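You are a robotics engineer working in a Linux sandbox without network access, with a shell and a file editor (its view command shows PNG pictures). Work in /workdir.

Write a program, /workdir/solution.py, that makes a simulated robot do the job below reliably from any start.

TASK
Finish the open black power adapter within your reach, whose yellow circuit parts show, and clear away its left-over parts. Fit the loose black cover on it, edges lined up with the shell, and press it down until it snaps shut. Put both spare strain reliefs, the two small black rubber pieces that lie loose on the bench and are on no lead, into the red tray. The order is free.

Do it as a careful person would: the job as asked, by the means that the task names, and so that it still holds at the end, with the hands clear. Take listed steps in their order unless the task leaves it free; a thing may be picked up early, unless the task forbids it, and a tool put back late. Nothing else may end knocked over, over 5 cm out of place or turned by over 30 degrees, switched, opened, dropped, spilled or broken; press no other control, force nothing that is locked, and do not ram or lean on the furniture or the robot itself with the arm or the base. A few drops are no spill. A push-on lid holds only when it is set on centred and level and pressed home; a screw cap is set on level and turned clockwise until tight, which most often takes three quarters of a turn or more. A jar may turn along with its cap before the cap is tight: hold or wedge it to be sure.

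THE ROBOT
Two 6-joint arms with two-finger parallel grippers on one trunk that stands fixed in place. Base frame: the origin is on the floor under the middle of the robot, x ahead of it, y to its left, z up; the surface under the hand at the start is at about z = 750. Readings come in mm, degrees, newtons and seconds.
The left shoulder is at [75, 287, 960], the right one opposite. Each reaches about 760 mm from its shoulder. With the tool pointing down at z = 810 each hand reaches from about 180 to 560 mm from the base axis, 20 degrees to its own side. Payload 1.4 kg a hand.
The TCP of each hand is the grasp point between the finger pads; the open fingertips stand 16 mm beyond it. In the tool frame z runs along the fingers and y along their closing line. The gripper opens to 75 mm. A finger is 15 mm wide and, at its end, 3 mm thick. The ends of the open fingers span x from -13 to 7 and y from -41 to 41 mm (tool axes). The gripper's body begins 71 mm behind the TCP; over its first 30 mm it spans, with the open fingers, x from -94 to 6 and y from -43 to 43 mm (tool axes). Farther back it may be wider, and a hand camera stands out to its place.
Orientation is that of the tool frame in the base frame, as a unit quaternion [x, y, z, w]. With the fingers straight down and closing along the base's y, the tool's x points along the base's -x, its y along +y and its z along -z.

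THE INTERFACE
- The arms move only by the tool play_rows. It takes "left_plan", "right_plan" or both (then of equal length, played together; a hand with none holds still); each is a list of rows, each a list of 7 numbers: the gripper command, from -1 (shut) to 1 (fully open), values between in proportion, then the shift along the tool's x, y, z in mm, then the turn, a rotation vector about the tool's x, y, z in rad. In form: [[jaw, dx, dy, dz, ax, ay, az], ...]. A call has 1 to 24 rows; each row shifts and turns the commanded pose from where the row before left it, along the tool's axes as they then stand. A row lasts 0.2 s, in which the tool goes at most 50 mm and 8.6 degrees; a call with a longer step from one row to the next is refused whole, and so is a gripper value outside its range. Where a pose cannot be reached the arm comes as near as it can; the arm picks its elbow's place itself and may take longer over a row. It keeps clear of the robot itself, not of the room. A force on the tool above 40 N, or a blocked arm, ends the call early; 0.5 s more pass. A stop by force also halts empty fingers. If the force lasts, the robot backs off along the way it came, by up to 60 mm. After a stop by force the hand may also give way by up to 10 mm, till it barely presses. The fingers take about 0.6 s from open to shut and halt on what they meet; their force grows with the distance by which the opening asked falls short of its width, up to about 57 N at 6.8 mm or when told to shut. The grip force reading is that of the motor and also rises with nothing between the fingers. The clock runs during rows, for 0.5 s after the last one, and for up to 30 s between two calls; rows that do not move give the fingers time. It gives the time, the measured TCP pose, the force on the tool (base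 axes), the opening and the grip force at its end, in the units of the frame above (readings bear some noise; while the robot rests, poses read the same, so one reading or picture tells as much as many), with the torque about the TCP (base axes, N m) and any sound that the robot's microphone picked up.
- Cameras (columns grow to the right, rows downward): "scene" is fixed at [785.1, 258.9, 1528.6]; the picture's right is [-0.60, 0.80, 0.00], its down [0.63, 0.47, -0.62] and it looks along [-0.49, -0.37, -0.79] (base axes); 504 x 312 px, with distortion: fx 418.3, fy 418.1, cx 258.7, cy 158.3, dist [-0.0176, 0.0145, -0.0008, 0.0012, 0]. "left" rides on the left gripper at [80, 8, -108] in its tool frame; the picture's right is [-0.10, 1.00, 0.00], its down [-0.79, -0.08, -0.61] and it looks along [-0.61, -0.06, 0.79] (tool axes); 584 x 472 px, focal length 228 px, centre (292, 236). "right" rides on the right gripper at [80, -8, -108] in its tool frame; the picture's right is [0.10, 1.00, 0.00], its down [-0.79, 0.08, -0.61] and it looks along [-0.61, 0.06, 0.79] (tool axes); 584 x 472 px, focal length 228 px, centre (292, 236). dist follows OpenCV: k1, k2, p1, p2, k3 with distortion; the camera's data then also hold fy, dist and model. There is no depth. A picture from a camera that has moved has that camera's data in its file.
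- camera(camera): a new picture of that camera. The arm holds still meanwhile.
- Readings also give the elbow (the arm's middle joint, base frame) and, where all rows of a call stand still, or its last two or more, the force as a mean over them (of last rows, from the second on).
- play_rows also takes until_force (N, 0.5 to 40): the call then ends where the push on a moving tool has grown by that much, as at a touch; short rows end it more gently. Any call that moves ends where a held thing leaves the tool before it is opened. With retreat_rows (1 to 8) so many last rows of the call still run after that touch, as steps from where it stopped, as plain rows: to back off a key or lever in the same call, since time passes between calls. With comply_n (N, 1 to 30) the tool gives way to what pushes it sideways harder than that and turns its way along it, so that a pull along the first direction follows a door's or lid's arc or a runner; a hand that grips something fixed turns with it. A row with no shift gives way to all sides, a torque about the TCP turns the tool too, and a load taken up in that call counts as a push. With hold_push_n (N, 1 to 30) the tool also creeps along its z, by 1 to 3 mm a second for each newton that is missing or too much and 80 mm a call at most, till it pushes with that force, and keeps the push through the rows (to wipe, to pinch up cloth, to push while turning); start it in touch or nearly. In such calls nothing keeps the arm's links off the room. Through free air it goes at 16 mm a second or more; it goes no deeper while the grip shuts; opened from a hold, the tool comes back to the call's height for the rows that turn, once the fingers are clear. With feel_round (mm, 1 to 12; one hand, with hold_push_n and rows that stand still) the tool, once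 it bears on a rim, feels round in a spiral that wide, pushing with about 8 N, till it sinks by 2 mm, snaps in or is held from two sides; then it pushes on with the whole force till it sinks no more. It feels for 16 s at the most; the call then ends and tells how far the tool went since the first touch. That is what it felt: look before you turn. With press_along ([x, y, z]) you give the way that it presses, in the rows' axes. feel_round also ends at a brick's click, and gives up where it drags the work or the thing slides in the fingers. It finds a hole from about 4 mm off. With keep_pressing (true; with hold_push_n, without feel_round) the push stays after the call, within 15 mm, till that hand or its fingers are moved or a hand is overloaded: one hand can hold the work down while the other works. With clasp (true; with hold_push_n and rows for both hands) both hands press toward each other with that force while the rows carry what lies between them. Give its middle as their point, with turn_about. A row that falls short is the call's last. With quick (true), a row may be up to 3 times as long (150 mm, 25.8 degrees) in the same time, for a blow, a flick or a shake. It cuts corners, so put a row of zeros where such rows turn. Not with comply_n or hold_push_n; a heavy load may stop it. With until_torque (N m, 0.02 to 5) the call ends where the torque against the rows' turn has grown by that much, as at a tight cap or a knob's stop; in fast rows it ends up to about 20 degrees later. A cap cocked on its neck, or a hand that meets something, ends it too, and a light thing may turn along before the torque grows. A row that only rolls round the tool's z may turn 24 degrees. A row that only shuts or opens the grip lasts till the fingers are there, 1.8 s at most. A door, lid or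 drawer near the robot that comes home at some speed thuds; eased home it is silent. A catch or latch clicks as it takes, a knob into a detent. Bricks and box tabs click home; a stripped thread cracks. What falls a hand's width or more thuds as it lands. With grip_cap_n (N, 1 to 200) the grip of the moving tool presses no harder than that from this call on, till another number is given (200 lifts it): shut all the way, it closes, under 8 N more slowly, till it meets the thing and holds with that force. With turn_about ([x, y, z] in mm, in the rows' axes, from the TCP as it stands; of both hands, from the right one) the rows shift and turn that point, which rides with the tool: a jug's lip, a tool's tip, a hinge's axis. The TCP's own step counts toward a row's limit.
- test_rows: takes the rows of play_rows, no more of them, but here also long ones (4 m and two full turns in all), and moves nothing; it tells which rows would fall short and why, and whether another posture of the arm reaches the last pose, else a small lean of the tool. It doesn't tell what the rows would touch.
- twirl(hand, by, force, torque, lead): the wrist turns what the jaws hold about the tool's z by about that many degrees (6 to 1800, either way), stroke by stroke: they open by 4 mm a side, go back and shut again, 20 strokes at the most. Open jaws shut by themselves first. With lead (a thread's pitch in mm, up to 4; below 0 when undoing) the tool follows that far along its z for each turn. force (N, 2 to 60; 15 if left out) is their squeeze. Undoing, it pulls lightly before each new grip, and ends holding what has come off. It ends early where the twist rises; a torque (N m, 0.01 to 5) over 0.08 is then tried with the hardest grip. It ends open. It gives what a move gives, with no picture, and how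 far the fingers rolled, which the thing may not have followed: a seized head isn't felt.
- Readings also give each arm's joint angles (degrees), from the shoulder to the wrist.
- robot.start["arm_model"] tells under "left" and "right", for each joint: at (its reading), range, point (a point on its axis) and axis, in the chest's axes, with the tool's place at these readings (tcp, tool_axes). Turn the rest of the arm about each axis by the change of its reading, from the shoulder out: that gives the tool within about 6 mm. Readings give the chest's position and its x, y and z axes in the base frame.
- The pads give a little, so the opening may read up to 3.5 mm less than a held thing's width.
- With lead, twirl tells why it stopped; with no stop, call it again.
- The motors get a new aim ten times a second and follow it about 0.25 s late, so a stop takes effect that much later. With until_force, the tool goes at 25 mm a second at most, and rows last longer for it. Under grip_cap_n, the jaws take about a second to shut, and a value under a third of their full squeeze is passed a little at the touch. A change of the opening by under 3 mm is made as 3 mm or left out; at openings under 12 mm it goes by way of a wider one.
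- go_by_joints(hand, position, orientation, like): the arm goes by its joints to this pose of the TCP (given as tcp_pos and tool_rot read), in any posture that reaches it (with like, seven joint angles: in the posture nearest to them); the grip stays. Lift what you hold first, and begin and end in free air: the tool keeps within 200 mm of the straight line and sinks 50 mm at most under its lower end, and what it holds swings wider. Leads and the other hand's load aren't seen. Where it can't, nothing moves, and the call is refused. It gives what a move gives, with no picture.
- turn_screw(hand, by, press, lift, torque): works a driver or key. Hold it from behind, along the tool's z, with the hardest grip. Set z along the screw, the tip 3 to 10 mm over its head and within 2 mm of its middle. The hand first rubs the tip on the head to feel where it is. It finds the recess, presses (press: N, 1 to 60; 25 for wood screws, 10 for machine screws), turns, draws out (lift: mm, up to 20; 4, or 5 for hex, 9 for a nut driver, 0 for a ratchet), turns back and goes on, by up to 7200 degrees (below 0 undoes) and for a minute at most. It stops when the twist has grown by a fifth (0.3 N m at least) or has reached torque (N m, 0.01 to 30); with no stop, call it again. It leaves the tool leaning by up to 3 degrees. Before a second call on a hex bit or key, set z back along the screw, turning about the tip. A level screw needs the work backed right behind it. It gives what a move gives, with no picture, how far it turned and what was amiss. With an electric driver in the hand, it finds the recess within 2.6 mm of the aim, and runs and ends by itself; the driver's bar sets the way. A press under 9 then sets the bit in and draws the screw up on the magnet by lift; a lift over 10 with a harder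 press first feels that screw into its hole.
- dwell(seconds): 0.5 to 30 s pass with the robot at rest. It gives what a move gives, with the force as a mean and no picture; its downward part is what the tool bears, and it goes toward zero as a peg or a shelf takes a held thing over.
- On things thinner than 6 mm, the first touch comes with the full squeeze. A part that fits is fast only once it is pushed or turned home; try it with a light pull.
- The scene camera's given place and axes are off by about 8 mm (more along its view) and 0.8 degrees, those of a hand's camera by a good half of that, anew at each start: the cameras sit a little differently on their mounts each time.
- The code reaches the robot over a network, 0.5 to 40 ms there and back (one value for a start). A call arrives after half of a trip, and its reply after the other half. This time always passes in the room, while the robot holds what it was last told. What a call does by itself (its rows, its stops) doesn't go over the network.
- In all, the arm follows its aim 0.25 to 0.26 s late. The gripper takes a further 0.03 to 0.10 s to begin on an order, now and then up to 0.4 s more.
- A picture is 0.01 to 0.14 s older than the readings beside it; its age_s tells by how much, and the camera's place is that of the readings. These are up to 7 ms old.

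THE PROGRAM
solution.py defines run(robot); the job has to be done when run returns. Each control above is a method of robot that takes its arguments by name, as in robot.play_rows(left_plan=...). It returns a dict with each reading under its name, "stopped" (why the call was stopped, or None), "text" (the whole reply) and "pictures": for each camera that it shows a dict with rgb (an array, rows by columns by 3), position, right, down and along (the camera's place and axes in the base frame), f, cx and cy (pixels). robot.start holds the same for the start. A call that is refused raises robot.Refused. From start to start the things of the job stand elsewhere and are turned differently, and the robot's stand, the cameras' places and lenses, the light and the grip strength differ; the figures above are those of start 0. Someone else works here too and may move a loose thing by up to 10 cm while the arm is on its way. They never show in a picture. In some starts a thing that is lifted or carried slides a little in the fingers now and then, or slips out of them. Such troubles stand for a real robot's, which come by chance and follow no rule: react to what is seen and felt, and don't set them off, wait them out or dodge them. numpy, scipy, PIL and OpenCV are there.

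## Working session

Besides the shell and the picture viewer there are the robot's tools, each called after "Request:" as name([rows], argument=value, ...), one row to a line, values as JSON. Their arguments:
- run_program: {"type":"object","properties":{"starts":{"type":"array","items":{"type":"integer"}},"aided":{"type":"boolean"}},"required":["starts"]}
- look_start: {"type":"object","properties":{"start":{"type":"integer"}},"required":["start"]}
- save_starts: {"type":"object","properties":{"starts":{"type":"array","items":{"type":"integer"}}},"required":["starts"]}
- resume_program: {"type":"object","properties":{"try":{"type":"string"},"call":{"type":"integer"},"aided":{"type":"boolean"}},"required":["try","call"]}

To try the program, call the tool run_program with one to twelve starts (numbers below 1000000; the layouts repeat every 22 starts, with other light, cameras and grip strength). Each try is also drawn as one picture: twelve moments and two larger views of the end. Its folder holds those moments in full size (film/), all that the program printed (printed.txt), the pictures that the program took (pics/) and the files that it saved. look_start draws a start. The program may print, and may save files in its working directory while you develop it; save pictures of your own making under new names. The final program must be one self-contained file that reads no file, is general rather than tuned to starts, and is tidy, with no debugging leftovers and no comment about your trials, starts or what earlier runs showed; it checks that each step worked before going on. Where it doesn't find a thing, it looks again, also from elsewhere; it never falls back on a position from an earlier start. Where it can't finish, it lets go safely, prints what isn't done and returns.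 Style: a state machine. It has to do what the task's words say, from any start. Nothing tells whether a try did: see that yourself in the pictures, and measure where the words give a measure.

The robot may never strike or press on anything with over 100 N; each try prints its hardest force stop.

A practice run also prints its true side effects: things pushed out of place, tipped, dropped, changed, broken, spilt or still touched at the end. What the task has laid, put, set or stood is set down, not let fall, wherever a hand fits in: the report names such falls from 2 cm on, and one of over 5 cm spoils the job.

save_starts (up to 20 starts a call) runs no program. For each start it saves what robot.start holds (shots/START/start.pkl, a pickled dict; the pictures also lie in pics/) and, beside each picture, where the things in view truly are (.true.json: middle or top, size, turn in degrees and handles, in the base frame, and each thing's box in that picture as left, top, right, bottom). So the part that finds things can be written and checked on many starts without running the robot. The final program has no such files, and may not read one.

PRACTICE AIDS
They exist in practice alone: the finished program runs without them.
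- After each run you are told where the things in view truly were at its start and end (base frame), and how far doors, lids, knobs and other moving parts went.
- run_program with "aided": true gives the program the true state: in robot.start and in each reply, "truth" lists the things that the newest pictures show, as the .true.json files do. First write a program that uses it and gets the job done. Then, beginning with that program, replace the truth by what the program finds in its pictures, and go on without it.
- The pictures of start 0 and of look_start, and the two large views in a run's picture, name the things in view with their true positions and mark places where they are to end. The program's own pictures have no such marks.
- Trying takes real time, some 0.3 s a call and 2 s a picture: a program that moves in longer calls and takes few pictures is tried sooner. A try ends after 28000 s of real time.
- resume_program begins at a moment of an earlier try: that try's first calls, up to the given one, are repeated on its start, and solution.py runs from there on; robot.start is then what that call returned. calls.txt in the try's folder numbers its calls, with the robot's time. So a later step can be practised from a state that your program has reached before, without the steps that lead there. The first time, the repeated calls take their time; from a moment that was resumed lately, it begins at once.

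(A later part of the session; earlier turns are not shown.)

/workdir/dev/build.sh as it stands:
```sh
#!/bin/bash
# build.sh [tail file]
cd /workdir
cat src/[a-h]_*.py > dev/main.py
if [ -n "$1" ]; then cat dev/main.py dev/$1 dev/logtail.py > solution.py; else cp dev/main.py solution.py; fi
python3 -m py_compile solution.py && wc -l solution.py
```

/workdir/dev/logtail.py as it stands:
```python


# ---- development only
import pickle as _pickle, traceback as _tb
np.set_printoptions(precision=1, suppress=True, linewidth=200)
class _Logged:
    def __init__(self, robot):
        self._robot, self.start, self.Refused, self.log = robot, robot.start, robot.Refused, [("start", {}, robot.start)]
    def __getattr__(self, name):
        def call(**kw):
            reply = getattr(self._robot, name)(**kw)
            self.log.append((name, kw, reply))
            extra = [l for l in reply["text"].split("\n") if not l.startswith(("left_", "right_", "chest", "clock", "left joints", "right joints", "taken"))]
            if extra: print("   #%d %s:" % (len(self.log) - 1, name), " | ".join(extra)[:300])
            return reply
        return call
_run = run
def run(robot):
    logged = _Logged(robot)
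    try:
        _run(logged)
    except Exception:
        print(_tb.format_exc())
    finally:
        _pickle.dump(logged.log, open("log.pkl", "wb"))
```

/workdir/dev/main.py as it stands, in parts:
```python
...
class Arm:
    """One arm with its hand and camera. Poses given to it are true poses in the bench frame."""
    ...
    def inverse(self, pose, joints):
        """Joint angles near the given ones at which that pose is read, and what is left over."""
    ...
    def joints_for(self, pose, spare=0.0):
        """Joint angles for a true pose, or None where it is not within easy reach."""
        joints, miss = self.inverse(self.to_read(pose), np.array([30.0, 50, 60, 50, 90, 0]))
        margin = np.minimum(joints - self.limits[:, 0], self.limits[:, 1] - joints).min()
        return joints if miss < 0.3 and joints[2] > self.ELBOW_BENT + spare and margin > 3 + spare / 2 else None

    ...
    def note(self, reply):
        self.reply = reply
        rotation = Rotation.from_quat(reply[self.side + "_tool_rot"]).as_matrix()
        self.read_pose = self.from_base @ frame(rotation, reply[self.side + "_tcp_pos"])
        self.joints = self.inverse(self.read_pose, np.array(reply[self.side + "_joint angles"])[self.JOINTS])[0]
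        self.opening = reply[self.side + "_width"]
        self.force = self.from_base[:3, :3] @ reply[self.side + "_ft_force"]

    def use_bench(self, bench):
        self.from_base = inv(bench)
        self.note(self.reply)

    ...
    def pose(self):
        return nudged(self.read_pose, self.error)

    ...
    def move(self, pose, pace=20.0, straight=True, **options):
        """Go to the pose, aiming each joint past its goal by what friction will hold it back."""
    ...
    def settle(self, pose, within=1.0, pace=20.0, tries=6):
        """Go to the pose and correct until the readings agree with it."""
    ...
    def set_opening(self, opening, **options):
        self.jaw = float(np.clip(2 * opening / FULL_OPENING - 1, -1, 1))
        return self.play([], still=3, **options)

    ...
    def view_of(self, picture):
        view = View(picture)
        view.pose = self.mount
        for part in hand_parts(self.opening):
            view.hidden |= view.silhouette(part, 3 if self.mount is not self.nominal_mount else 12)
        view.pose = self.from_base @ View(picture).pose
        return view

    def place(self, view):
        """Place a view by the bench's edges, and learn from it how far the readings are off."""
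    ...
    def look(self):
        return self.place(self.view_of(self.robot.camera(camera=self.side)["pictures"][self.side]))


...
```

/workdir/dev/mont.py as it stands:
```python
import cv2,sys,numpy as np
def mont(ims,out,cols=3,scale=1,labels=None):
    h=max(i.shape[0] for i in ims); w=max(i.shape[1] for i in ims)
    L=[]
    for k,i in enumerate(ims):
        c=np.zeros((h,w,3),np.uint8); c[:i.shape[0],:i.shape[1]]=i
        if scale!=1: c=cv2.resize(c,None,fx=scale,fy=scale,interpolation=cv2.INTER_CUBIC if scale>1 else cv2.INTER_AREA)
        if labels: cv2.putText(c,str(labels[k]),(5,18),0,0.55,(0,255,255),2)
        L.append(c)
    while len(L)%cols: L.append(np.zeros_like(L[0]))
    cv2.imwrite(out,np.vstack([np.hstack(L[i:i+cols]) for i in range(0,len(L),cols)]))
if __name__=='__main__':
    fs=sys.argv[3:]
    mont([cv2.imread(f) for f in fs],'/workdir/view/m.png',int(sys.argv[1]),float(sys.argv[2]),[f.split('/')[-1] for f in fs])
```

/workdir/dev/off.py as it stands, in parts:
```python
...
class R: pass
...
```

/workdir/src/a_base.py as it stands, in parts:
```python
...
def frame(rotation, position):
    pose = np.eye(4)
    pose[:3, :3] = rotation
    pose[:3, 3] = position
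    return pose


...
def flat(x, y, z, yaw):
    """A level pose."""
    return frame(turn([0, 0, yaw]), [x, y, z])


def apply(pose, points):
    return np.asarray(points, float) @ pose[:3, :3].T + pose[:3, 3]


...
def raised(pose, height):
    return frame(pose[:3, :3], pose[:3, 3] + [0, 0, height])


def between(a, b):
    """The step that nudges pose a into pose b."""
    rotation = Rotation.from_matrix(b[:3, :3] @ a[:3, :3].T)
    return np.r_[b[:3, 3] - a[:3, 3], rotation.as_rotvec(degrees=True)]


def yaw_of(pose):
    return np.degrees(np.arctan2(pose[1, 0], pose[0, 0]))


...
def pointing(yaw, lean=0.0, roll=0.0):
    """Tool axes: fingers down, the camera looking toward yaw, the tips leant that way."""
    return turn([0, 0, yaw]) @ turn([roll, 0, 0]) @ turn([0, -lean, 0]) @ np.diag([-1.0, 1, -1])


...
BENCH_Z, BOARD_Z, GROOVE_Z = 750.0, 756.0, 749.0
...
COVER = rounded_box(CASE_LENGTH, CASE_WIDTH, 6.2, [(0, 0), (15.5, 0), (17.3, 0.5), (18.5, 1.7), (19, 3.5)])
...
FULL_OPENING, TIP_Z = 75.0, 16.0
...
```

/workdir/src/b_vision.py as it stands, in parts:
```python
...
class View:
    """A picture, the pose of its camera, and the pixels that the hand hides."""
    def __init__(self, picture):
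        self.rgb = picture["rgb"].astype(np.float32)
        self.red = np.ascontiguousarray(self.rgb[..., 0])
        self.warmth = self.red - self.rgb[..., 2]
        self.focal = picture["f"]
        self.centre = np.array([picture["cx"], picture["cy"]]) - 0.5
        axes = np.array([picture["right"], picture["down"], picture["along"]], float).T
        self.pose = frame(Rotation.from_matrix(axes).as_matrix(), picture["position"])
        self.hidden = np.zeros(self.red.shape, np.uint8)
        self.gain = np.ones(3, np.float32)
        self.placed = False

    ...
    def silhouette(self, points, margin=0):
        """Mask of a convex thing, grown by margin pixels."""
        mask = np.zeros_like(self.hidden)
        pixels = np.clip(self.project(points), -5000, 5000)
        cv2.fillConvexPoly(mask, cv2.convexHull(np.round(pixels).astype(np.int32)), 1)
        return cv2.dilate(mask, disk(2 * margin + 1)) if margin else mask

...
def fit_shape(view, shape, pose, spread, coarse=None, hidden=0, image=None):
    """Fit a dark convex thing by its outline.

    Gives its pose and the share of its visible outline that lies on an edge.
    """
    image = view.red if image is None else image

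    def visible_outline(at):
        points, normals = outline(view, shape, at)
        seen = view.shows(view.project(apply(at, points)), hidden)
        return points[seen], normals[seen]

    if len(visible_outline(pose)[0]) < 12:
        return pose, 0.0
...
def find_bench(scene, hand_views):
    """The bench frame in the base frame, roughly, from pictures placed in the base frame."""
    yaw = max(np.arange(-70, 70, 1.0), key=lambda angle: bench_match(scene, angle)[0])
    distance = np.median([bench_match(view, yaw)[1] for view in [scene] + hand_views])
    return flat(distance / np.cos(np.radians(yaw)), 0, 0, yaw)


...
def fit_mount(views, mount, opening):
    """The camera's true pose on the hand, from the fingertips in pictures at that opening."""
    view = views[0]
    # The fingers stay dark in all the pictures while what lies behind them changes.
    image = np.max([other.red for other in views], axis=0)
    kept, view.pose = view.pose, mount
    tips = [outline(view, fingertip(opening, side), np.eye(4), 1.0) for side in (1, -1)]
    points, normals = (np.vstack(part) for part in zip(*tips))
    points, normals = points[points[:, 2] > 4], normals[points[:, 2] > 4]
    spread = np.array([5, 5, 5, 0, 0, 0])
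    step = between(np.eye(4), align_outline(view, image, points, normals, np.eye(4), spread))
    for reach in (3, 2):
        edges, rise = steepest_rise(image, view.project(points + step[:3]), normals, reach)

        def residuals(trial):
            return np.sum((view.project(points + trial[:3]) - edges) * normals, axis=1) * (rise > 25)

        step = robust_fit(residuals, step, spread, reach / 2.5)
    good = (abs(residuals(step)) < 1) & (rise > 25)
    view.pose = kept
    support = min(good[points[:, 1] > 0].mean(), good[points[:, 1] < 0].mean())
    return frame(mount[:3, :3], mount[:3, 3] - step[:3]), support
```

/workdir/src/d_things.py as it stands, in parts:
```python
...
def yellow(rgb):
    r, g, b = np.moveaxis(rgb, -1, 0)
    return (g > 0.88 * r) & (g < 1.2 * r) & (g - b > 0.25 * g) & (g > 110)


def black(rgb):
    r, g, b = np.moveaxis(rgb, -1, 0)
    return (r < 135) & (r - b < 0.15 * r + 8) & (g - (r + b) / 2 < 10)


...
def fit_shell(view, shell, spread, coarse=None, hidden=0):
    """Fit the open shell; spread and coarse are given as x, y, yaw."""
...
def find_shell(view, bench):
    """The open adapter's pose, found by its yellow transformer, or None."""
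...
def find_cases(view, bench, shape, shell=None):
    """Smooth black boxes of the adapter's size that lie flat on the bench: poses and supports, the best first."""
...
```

View /workdir/view/m.png

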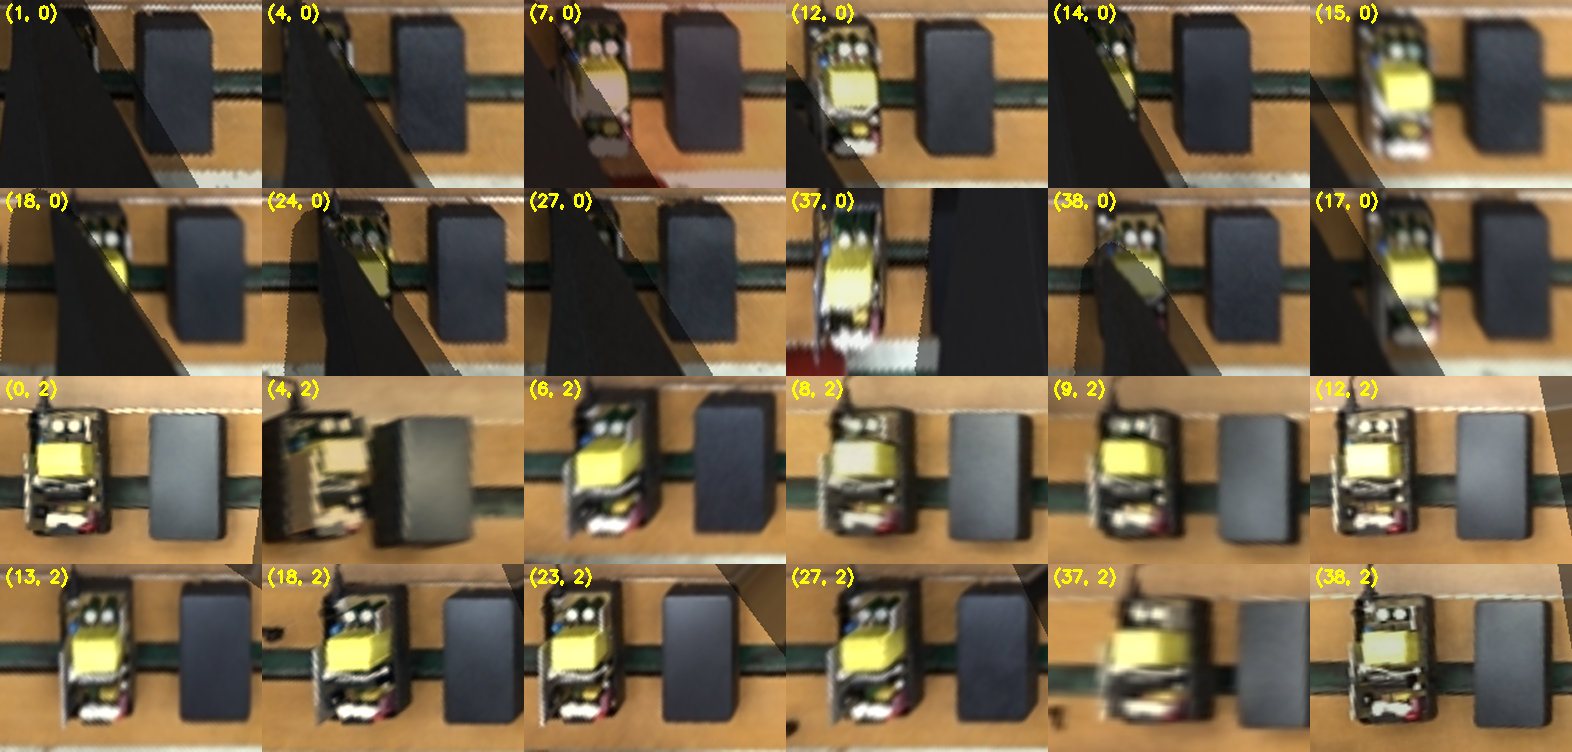

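```bash
cd /workdir && python3 - <<'EOF'
s=open('src/b_vision.py').read()
s=s.replace('''        self.red = np.ascontiguousarray(self.rgb[..., 0])
        self.warmth = self.red - self.rgb[..., 2]
''','''        r, g, b = np.moveaxis(self.rgb, -1, 0)
        self.warmth = r - b
        # Low on black things alone, also where they shine.
        self.lightness = 0.65 * (r + np.maximum(r - b, 0) + np.maximum(2 * g - r - b, 0))
''')
s=s.replace("np.zeros(self.red.shape, np.uint8)","np.zeros(r.shape, np.uint8)").replace("view.red if image","view.lightness if image").replace("other.red for","other.lightness for")
open('src/b_vision.py','w').write(s)
s=open('src/d_things.py').read()
s=s.replace("return (r < 135) & (r - b < 0.15 * r + 8) & (g - (r + b) / 2 < 10)","return (r < 180) & (r - b < 0.2 * r + 8) & (g - (r + b) / 2 < 0.06 * g + 6)")
s=s.replace("(g > 0.88 * r) & (g < 1.2 * r) & (g - b > 0.25 * g) & (g > 110)","(g > 0.85 * r) & (g < 1.2 * r) & (g - b > 0.2 * g) & (g > 110)")
open('src/d_things.py','w').write(s)
EOF
cat > dev/x1.py <<'EOF'
def P(p): return np.r_[p[:3,3], Rotation.from_matrix(p[:3,:3]).as_rotvec(degrees=True)]
PAD = np.array([-3.0, 0, 10])
def cover_hold(lean, forward=0.0):
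    """tool pose in the cover's frame"""
    axes = pointing(0, lean)
    low = (axes @ [6, 0, TIP_Z])[2]
    return frame(axes, [forward - (axes @ PAD)[0], 0, 3.5 - low])
def run(robot):
    left, right = Arm(robot, "left"), Arm(robot, "right")
    pics = robot.start["pictures"]
    bench = find_bench(View(pics["scene"]), [a.view_of(pics[a.side]) for a in (left, right)])
    for a in (left, right): a.use_bench(bench)
    arm = left
    views = [arm.place(arm.view_of(pics["left"]))]
    print('err', arm.error)
    for x, y, z, lean in ((-190, 0, 930, 0), (-130, 60, 930, 10), (-60, 50, 900, 20)):
        goal = frame(pointing(0, lean), [x, y, z])
        ok = arm.move(goal, 40, straight=False)
        print('move', ok, between(goal, arm.pose), end=' ')
        views.append(arm.look()); print(views[-1].placed, arm.error)
    arm.mount, sup = fit_mount(views, arm.nominal_mount, arm.opening)
    print('mount', arm.mount[:3,3]-arm.nominal_mount[:3,3], sup)
    v = arm.look()
    shell, s1 = find_shell(v, bench); cover, s2 = find_cases(v, bench, COVER, shell)[0]
    print('shell', P(shell), s1, 'cover', P(cover), s2)
    for lean in range(10, 50, 3):
        hold = cover_hold(lean)
        if all(arm.joints_for(p @ hold, 5) is not None for p in (cover, raised(shell, 17), raised(shell, 60))): break
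    print('lean', lean)
    shell0 = shell
    for h in (60, 30):
        goal = raised(cover @ hold, h)
        arm.move(goal); m1 = between(goal, arm.pose); arm.settle(goal); print('miss', m1, between(goal, arm.pose))
        v = arm.look()
        cover, s2 = fit_shape(v, COVER, cover, [5, 5, 1, .5, .5, 3], [3, 5, 0, 0, 0, 2]); shell, s1 = fit_shell(v, shell, [3, 5, 2], [2, 5, 1])
        cover = flat(*cover[:2, 3], BOARD_Z, yaw_of(cover))
        print('cover', P(cover), round(s2, 2), 'shell', P(shell), round(s1, 2), arm.error)
    for h in (12, 0):
        goal = raised(cover @ hold, h)
        arm.move(goal, 8); m1 = between(goal, arm.pose); arm.settle(goal); print('miss', m1, between(goal, arm.pose))
    v = arm.look(); c, s2 = fit_shape(v, COVER, cover, [5, 5, 1, .5, .5, 3]); print('cover', P(c), s2, between(c @ hold, arm.pose))
    arm.set_opening(0, grip_cap_n=40); print('width', arm.opening, arm.reply['left_gripper_force'])
    v = arm.look(); c, s2 = fit_shape(v, COVER, c, [5, 5, 1, .5, .5, 3]); print('cover', P(c), s2, between(c @ hold, arm.pose))
    held = inv(arm.pose) @ c
    arm.move(raised(arm.pose, 45), 10)
    def inhand():
        v = arm.look(); c, s2 = fit_shape(v, COVER, arm.pose @ held, [4, 2, 3, 1, 4, 1]); print('held', P(inv(arm.pose @ held) @ c), round(s2, 2), arm.error); return v, c
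    v, c = inhand(); held = inv(arm.pose) @ c
    for h in (45, 35):
        goal = raised(shell, h) @ inv(held)
        arm.move(goal, 15); m1 = between(goal, arm.pose); arm.settle(goal); print('miss', m1, between(goal, arm.pose))
        v, c = inhand()
        shell, s1 = fit_shell(v, shell, [1, 4, .5], [0, 4, 0], hidden=v.silhouette(apply(c, COVER), 3)); print('shell', P(shell), round(s1, 2))
    _pickle.dump(dict(bench=bench, mount=arm.mount, error=arm.error, held=held, shell=shell, aim=arm.aim), open('state.pkl', 'wb'))
EOF
dev/build.sh x1.py
```

```text
810 solution.py
```

Request:
run_program(starts=[0], aided=true)

```text
start 0: the program ran to its end; ended at 41 s after 52 calls; force stops 0; side effects: adapter/cap is still touched; picture: runs/007_start0/film.png
truly, at the start (base frame, mm): closed power adapter middle [489.0, 14.0, 772.0], turned -133.0 degrees; spare strain relief middle [321.0, 74.0, 754.0], turned -130.0 degrees; red reject tray middle [573.0, -148.0, 775.0], turned -135.0 degrees; spare strain relief middle [376.0, -85.0, 760.0], turned 163.0 degrees; white rag middle [220.0, -131.0, 762.0], its own corners [[306.0, -111.0, 760.0], [252.0, -137.0, 753.0], [191.0, -226.0, 758.0], [138.0, -41.0, 742.0]], 49% lying open; strain relief middle [435.0, 41.0, 773.0], turned -133.0 degrees; output lead middle [420.0, 99.0, 756.0]; white rag middle [366.0, -364.0, 764.0], its own corners [[446.0, -328.0, 755.0], [387.0, -353.0, 751.0], [265.0, -423.0, 753.0], [365.0, -242.0, 751.0]], 40% lying open; coiled lead middle [471.0, 180.0, 755.0], turned 47.0 degrees; plug lead middle [496.0, 226.0, 752.0]; adapter cover middle [559.0, 78.0, 765.0], turned -135.0 degrees; barrel plug middle [547.0, 260.0, 755.0], turned -135.0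 degrees
truly, at the end (base frame, mm): closed power adapter middle [489.0, 14.0, 772.0], turned -133.0 degrees; spare strain relief middle [321.0, 74.0, 754.0], turned -130.0 degrees; red reject tray middle [573.0, -148.0, 775.0], turned -135.0 degrees; spare strain relief middle [376.0, -85.0, 760.0], turned 163.0 degrees; adapter cover middle [487.0, 14.0, 801.0], turned -134.0 degrees; output wire middle [446.0, 24.0, 773.0]; strain relief middle [435.0, 41.0, 773.0], turned -133.0 degrees; output lead middle [420.0, 99.0, 756.0]; coiled lead middle [471.0, 180.0, 755.0], turned 47.0 degrees; plug lead middle [496.0, 226.0, 752.0]; white rag middle [220.0, -131.0, 762.0], its own corners [[306.0, -111.0, 760.0], [252.0, -137.0, 753.0], [191.0, -226.0, 758.0], [138.0, -41.0, 742.0]], 49% lying open; barrel plug middle [547.0, 260.0, 755.0], turned -135.0 degrees; white rag middle [366.0, -364.0, 764.0], its own corners [[446.0, -328.0, 755.0], [387.0, -353.0, 751.0], [265.0, -423.0, 753.0], [365.0, -242.0, 751.0]], 40% lying open; aluminium profile middle [707.0, -240.0, 770.0], turned -133.0 degrees
err [-3.2  0.  -7.   0.2 -0.2 -0.9]
move True [ 1.5  1.4 -3.   0.   0.1  0.1] True [-0.8  0.  -7.7 -0.  -0.5 -0.9]
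move True [ 2.2 -0.1 -1.8  0.  -0.3  0.4] True [-1.1  0.  -4.5 -0.2 -0.3 -1. ]
move True [ 4.8  0.2 -0.4  0.2 -0.1 -0.1] True [-1.4  0.  -3.2 -0.1  0.2 -1. ]
mount [-0.3 -1.   0.5] 0.9821428571428571
shell [-17.   -2.4 756.    0.    0.    1.3] 0.75 cover [-11.5  94.5 755.5   0.2  -0.2   0.2] 0.85
lean 16
miss [ 0.8 -0.4 -3.2 -0.1  0.1  0. ] [ 3.2  2.1  9.   0.4 -1.2 -0.2]
cover [-11.7  97.1 756.    0.    0.   -0. ] 0.85 shell [-16.2   1.8 756.    0.    0.    1.8] 0.63 [ 0.4  0.  -0.9 -0.3  0.5 -1.1]
miss [ 0.4  1.1  2.1 -0.1 -0.3  0.2] [-0.8 -0.4  0.   0.3  0.1 -0. ]
cover [-11.8  94.7 756.    0.    0.   -0.1] 0.89 shell [-16.7  -1.  756.    0.    0.    1.7] 0.72 [-0.1  0.  -1.4 -0.4  0.9 -0.9]
miss [ 0.3  0.1 -3.6  0.1  0.   0.1] [ 2.6  2.9  5.5  0.4 -0.9  0.2]
miss [-1.3 -1.9 -3.7 -0.1  0.1  0. ] [ 0.1 -1.9 -1.2 -0.2  0.2 -0.3]
cover [-12.   93.8 756.3   0.    0.1   0. ] 0.8791208791208791 [-1.1 -0.8 -0.4 -0.1  0.3 -0.4]
width 57.2 37.5
cover [-11.8  92.9 756.5   0.    0.    0.1] 0.9716312056737588 [-0.4  0.1  1.8 -0.   0.4 -0.4]
held [-0.  -0.  -0.1  0.1  0.1 -0. ] 0.86 [-0.9  0.  -1.7 -0.4  1.1 -0.8]
miss [-1.1 -1.3 -4.4 -0.3  0.4 -0.4] [-1.1 -0.9 -1.5 -0.1  0.3 -0. ]
held [-0.1 -0.1 -0.2  0.1  0.2 -0.1] 0.76 [-2.1  0.  -2.   0.   1.  -0.8]
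shell [-16.6  -2.1 756.    0.    0.    1.5] 0.79
miss [-0.5 -0.3 -2.1 -0.  -0.2 -0.1] [ 0.3  0.1  0.9  0.1  0.1 -0.1]
held [-0.   0.  -0.1  0.1  0.1  0. ] 0.75 [-2.1  0.  -1.8 -0.   0.9 -0.9]
shell [-16.7  -1.8 756.    0.    0.    1.3] 0.74
```

```bash
cd /workdir && ls runs/007_start0/pics | tr '\n' ' '; python3 dev/mont.py 3 0.9 $(ls runs/007_start0/pics/*left.png | tail -9); cat > dev/an3.py <<'EOF'
from off import *
L=pickle.load(open(f'../runs/{sys.argv[1]}/log.pkl','rb')); r=R(); r.start=L[0][2]
side='left'
a=Arm(r,side); cmd=a.read_pose.copy(); q=a.joints.copy(); last=q.copy()
np.set_printoptions(precision=2,suppress=True,linewidth=200)
for i,(n,k,rep) in enumerate(L):
    if n=='play_rows' and side+'_plan' in k:
        for row in k[side+'_plan']: cmd=cmd@frame(Rotation.from_rotvec(row[4:]).as_matrix(),row[1:4])
        a.note(rep); q0=q; q=a.inverse(cmd,a.joints)[0]
        print(i,len(k[side+'_plan']),'dq',q-q0,'moved',a.joints-last,'lag',q-a.joints); last=a.joints.copy()
    elif n=='camera':
        a.note(rep)
        if abs(a.joints-last).max()>0.03: print(i,'drift',a.joints-last)
        last=a.joints.copy()
EOF
cd dev; python3 an3.py 007_start0
```

```text
000_left.json 000_left.png 000_right.json 000_right.png 000_scene.json 000_scene.png 002_left.json 002_left.png 004_left.json 004_left.png 006_left.json 006_left.png 007_left.json 007_left.png 016_left.json 016_left.png 022_left.json 022_left.png 039_left.json 039_left.png 042_left.json 042_left.png 044_left.json 044_left.png 053_left.json 053_left.png 059_left.json 059_left.png 1 6 dq [-12.42  14.99  -7.45  -7.2    0.55 -57.4 ] moved [-12.31  14.91  -7.21  -7.14   0.37 -57.12] lag [-0.11  0.08 -0.24 -0.07  0.17 -0.28]Traceback (most recent call last):
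  File "/workdir/dev/an3.py", line 12, in <module>
    a.note(rep)
    ~~~~~~^^^^^
  File "/workdir/dev/main.py", line 520, in note
    rotation = Rotation.from_quat(reply[self.side + "_tool_rot"]).as_matrix()
                                  ~~~~~^^^^^^^^^^^^^^^^^^^^^^^^^
KeyError: 'left_tool_rot'
```

View /workdir/view/m.png

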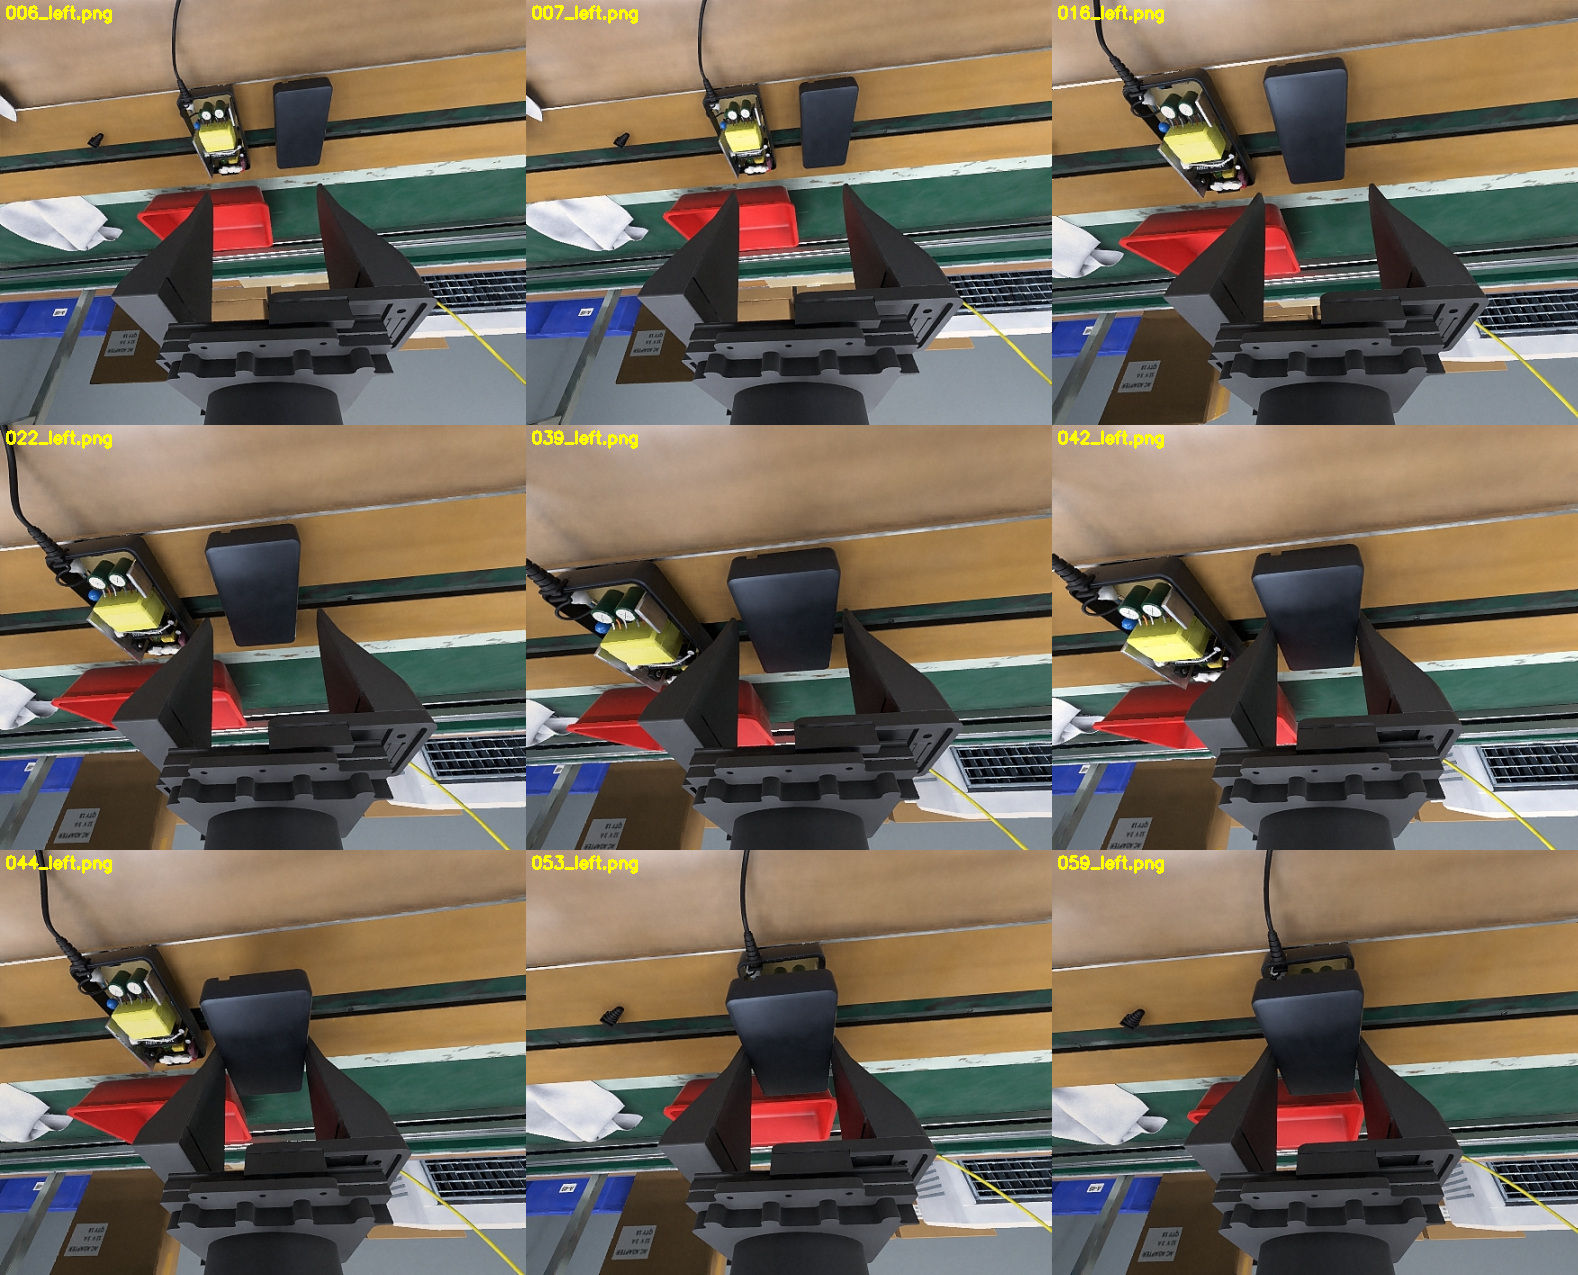

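```bash
cd /workdir/dev && cat > an3.py <<'EOF'
from off import *
L=pickle.load(open(f'../runs/{sys.argv[1]}/log.pkl','rb')); r=R(); r.start=L[0][2]
side=sys.argv[2] if len(sys.argv)>2 else 'left'
a=Arm(r,side); cmd=a.read_pose.copy(); q=a.joints.copy(); last=q.copy()
f=lambda v:' '.join('%5.2f'%x for x in v)
for i,(n,k,rep) in enumerate(L):
    if n=='play_rows' and side+'_plan' in k:
        for row in k[side+'_plan']: cmd=cmd@frame(Rotation.from_rotvec(row[4:]).as_matrix(),row[1:4])
        a.note(rep); q0=q; q=a.inverse(cmd,a.joints)[0]
        print(i,len(k[side+'_plan']),'dq',f(q-q0),'| mv',f(a.joints-last),'| lag',f(q-a.joints)); last=a.joints.copy()
    elif n=='camera':
        j=a.inverse(View(rep['pictures'][side]).pose@inv(a.nominal_mount),a.joints)[0]
        if abs(j-last).max()>0.05: print(i,'drift',f(j-last))
        last=j
EOF
python3 an3.py 007_start0; head -30 ../runs/007_start0/calls.txt
```

```text
1 6 dq -12.42 14.99 -7.45 -7.20  0.55 -57.40 | mv -12.31 14.91 -7.21 -7.14  0.37 -57.12 | lag -0.11  0.08 -0.24 -0.07  0.17 -0.28
2 drift -0.05 -0.13  0.23 -0.10  0.05 -0.12
3 3 dq -6.36  8.90 -14.91 -3.07 -3.82 -6.11 | mv -6.10  8.64 -14.91 -3.23 -3.45 -5.57 | lag -0.31  0.47 -0.47  0.20 -0.25 -0.70
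4 drift -0.03 -0.12  0.22 -0.01  0.06 -0.09
5 2 dq  3.51  5.79 -1.40 -14.36 -2.45  4.31 | mv  3.23  6.84 -3.54 -13.22 -2.34  3.58 | lag  0.01 -0.47  1.44 -0.93 -0.42  0.12
6 drift -0.04 -0.12  0.26 -0.02  0.04 -0.11
8 5 dq -3.02 27.31 -35.82 12.42  0.89 -3.24 | mv -2.76 27.30 -35.69 11.76  0.15 -2.60 | lag -0.26 -0.32  1.07 -0.26  0.30 -0.39
9 1 dq -0.04 -1.39  1.00 -0.69  0.06 -0.09 | mv -0.08  0.26 -1.16  0.79  0.11  0.02 | lag -0.22 -1.97  3.23 -1.74  0.25 -0.50
10 1 dq  0.49 -0.99  1.89 -0.94 -0.06 -0.11 | mv  0.19 -2.09  5.27 -2.59 -0.03 -0.30 | lag  0.07 -0.86 -0.15 -0.09  0.23 -0.31
11 1 dq -0.44  2.20 -2.48  1.08 -0.02  0.20 | mv -0.21  0.76 -3.25  1.13  0.11 -0.09 | lag -0.16  0.59  0.63 -0.14  0.09 -0.02
12 1 dq  0.44  0.27  0.74  0.43 -0.48  0.50 | mv  0.20  1.41  0.06  0.93 -0.37  0.11 | lag  0.08 -0.55  1.31 -0.63 -0.02  0.37
13 1 dq -0.44 -1.68  0.27 -1.14  0.50  0.18 | mv -0.13 -1.70  2.62 -2.07  0.43  0.46 | lag -0.24 -0.53 -1.04  0.30  0.05  0.09
14 1 dq -0.03  1.41 -2.53  1.53 -0.50 -0.67 | mv -0.11  0.09 -3.62  1.82 -0.28 -0.59 | lag -0.15  0.79  0.06  0.01 -0.17  0.01
15 drift -0.00 -0.39  0.79 -0.38  0.12  0.07
16 2 dq -0.35 -2.66 10.86 -9.10 -0.18 -0.16 | mv -0.46 -0.76  9.89 -8.08 -0.44 -0.09 | lag -0.04 -0.72  0.25 -0.63 -0.03 -0.13
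17 1 dq  0.44  1.45 -0.07  0.08  0.51 -0.08 | mv  0.23 -0.06  0.28 -0.56  0.13 -0.18 | lag  0.17  0.80 -0.10  0.01  0.35 -0.03
18 1 dq -0.44  0.27 -0.94  0.68  0.11  0.11 | mv -0.23  0.49 -0.96  0.61  0.07 -0.09 | lag -0.04  0.58 -0.08  0.08  0.39  0.17
19 1 dq  0.44 -1.72  0.99 -0.06  0.05  0.20 | mv  0.29 -0.76  1.80 -0.59  0.40  0.21 | lag  0.11 -0.37 -0.88  0.61  0.04  0.16
20 drift -0.04 -0.09  0.20  0.05  0.02 -0.10
21 4 dq  0.24  0.97  4.88 -5.42 -0.70  0.03 | mv  0.19  0.46  3.91 -4.90 -0.33  0.16 | lag  0.21  0.22 -0.11  0.05 -0.35  0.13
22 1 dq -0.02 -1.44 -0.82  0.66 -0.10 -0.13 | mv -0.03 -0.06 -1.52  1.22 -0.25 -0.13 | lag  0.21 -1.16  0.58 -0.52 -0.21  0.12
23 1 dq  0.01 -0.24  1.29 -0.69  0.60 -0.00 | mv -0.04 -0.44  1.62 -1.17  0.10 -0.06 | lag  0.26 -0.97  0.25 -0.04  0.29  0.18
24 1 dq  0.05  1.68 -1.36  0.73  0.05  0.05 | mv  0.15  0.63 -2.43  1.46  0.28  0.13 | lag  0.15  0.08  1.32 -0.76  0.05  0.10
25 1 dq -0.47 -1.38  2.08 -0.94 -0.55 -0.08 | mv -0.22 -0.17  2.35 -0.79 -0.30 -0.05 | lag -0.10 -1.13  1.05 -0.91 -0.19  0.07
26 1 dq  0.44 -0.28 -1.42 -0.17  0.07 -0.03 | mv  0.22 -0.22 -1.33 -0.09 -0.16 -0.02 | lag  0.12 -1.19  0.96 -0.99  0.04  0.06
27 1 dq -0.44 -0.04  1.06 -0.06  0.43 -0.01 | mv -0.27 -0.50  0.82 -0.30  0.31  0.05 | lag -0.05 -0.73  1.20 -0.75  0.16 -0.00
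28 4 dq  0.44  2.40  1.66 -1.85 -0.08 -0.06 | mv  0.28  0.70  3.36 -3.03 -0.09  0.07 | lag  0.11  0.97 -0.50  0.43  0.17 -0.14
29 1 dq -0.44  0.41 -1.65  1.16  0.01 -0.13 | mv -0.18  1.25 -2.80  1.80  0.08 -0.05 | lag -0.16  0.13  0.66 -0.22  0.10 -0.22
30 1 dq  0.44 -1.82  1.21 -0.97 -0.07 -0.08 | mv  0.15 -0.54  1.20 -0.78 -0.10 -0.09 | lag  0.13 -1.14  0.67 -0.41  0.13 -0.22
31 1 dq -0.44 -0.30 -0.88  0.69  0.03  0.00 | mv -0.11 -0.17 -0.59  0.66  0.21 -0.03 | lag -0.20 -1.27  0.38 -0.37 -0.06 -0.18
32 1 dq  0.02 -0.11  0.88 -0.69 -0.38  0.03 | mv  0.01 -0.22  0.41 -0.54 -0.10  0.04 | lag -0.19 -1.16  0.84 -0.52 -0.34 -0.20
33 1 dq  0.00  1.82  0.10  0.03 -0.08 -0.01 | mv -0.07  0.11  0.79 -0.44 -0.15 -0.07 | lag -0.12  0.55  0.15 -0.05 -0.28 -0.14
34 1 dq  0.42 -0.02 -0.99  0.66  0.06  0.06 | mv  0.22  0.35 -1.15  0.89 -0.09 -0.03 | lag  0.08  0.18  0.31 -0.28 -0.12 -0.04
35 drift -0.04 -0.28  0.61 -0.31 -0.01 -0.08
36 3 dq  0.00  0.00 -0.00  0.00 -0.00 -0.00 | mv  0.08  0.34 -1.26  0.79  0.03  0.12 | lag  0.04  0.12  0.96 -0.76 -0.13 -0.09
37 drift -0.02 -0.21  0.43 -0.13  0.07 -0.07
38 6 dq  0.00 -2.57 -8.22  9.68 -0.00  0.00 | mv  0.09 -0.75 -8.97 10.08 -0.08  0.02 | lag -0.03 -1.49  1.28 -1.03 -0.13 -0.03
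39 drift -0.04 -0.48  0.91 -0.51  0.00 -0.09
40 7 dq  9.96 -12.96 25.55 -13.30  3.65 11.27 | mv  9.76 -12.65 25.30 -13.31  2.93 10.84 | lag  0.20 -1.32  0.63 -0.50  0.59  0.49
41 1 dq -0.44 -0.48 -0.89  0.04  0.33  0.30 | mv -0.11 -0.57 -0.12 -0.13  0.70  0.50 | lag -0.13 -1.23 -0.15 -0.33  0.22  0.29
42 1 dq  0.44  1.88  0.03  0.66 -0.80 -0.20 | mv  0.12  0.31 -0.59  0.44 -0.37 -0.04 | lag  0.19  0.34  0.47 -0.11 -0.20  0.13
43 1 dq -0.44 -1.40  0.86 -0.70  0.01 -0.16 | mv -0.22 -0.07  0.16 -0.21 -0.01 -0.00 | lag -0.03 -0.99  1.17 -0.60 -0.18 -0.03
44 1 dq  0.44 -0.14  0.46 -0.06  0.02 -0.16 | mv  0.24  0.05  0.07  0.11 -0.01  0.02 | lag  0.17 -1.17  1.55 -0.76 -0.15 -0.21
45 1 dq -0.44 -0.19  0.38 -0.16  0.03 -0.18 | mv -0.26  0.05  0.10  0.10 -0.01 -0.26 | lag -0.02 -1.41  1.82 -1.02 -0.11 -0.13
46 1 dq  0.44 -0.24  0.28 -0.26  0.04  0.08 | mv  0.25 -0.12  0.38 -0.15  0.03  0.14 | lag  0.17 -1.53  1.72 -1.13 -0.11 -0.19
47 drift -0.04 -0.18  0.38 -0.11 -0.05 -0.13
48 2 dq  0.02  3.07 -1.23 -1.13 -0.44  0.06 | mv  0.01  0.94  0.63 -1.98 -0.37  0.03 | lag  0.22  0.78 -0.52 -0.18 -0.12 -0.02
49 1 dq  0.01  0.22 -0.93  1.11  0.50  0.04 | mv  0.03  0.45 -0.85  0.66  0.06 -0.09 | lag  0.20  0.55 -0.59  0.27  0.33  0.12
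50 1 dq -0.02 -1.64 -0.09  0.23  0.03  0.13 | mv -0.02 -0.13 -0.01  0.27  0.08 -0.04 | lag  0.20 -0.96 -0.67  0.23  0.28  0.28
51 1 dq -0.00 -0.09 -0.09 -0.05 -0.05  0.17 | mv  0.03  0.06 -0.59  0.42  0.03  0.03 | lag  0.16 -1.12 -0.17 -0.23  0.20  0.42
52 drift -0.04 -0.13  0.29 -0.08 -0.02 -0.03
1 2.3 s play_rows
2 2.3 s camera
3 3.6 s play_rows
4 3.7 s camera
5 4.7 s play_rows
6 4.7 s camera
7 4.8 s camera
8 7.0 s play_rows
9 7.8 s play_rows
10 8.5 s play_rows
11 9.4 s play_rows
12 10.2 s play_rows
13 10.9 s play_rows
14 11.6 s play_rows
15 11.7 s camera
16 12.7 s play_rows
17 13.4 s play_rows
18 14.2 s play_rows
19 14.9 s play_rows
20 14.9 s camera
21 16.4 s play_rows
22 17.1 s play_rows
23 18.1 s play_rows
24 18.8 s play_rows
25 19.5 s play_rows
26 20.3 s play_rows
27 21.4 s play_rows
28 23.0 s play_rows
29 23.8 s play_rows
30 24.5 s play_rows
```

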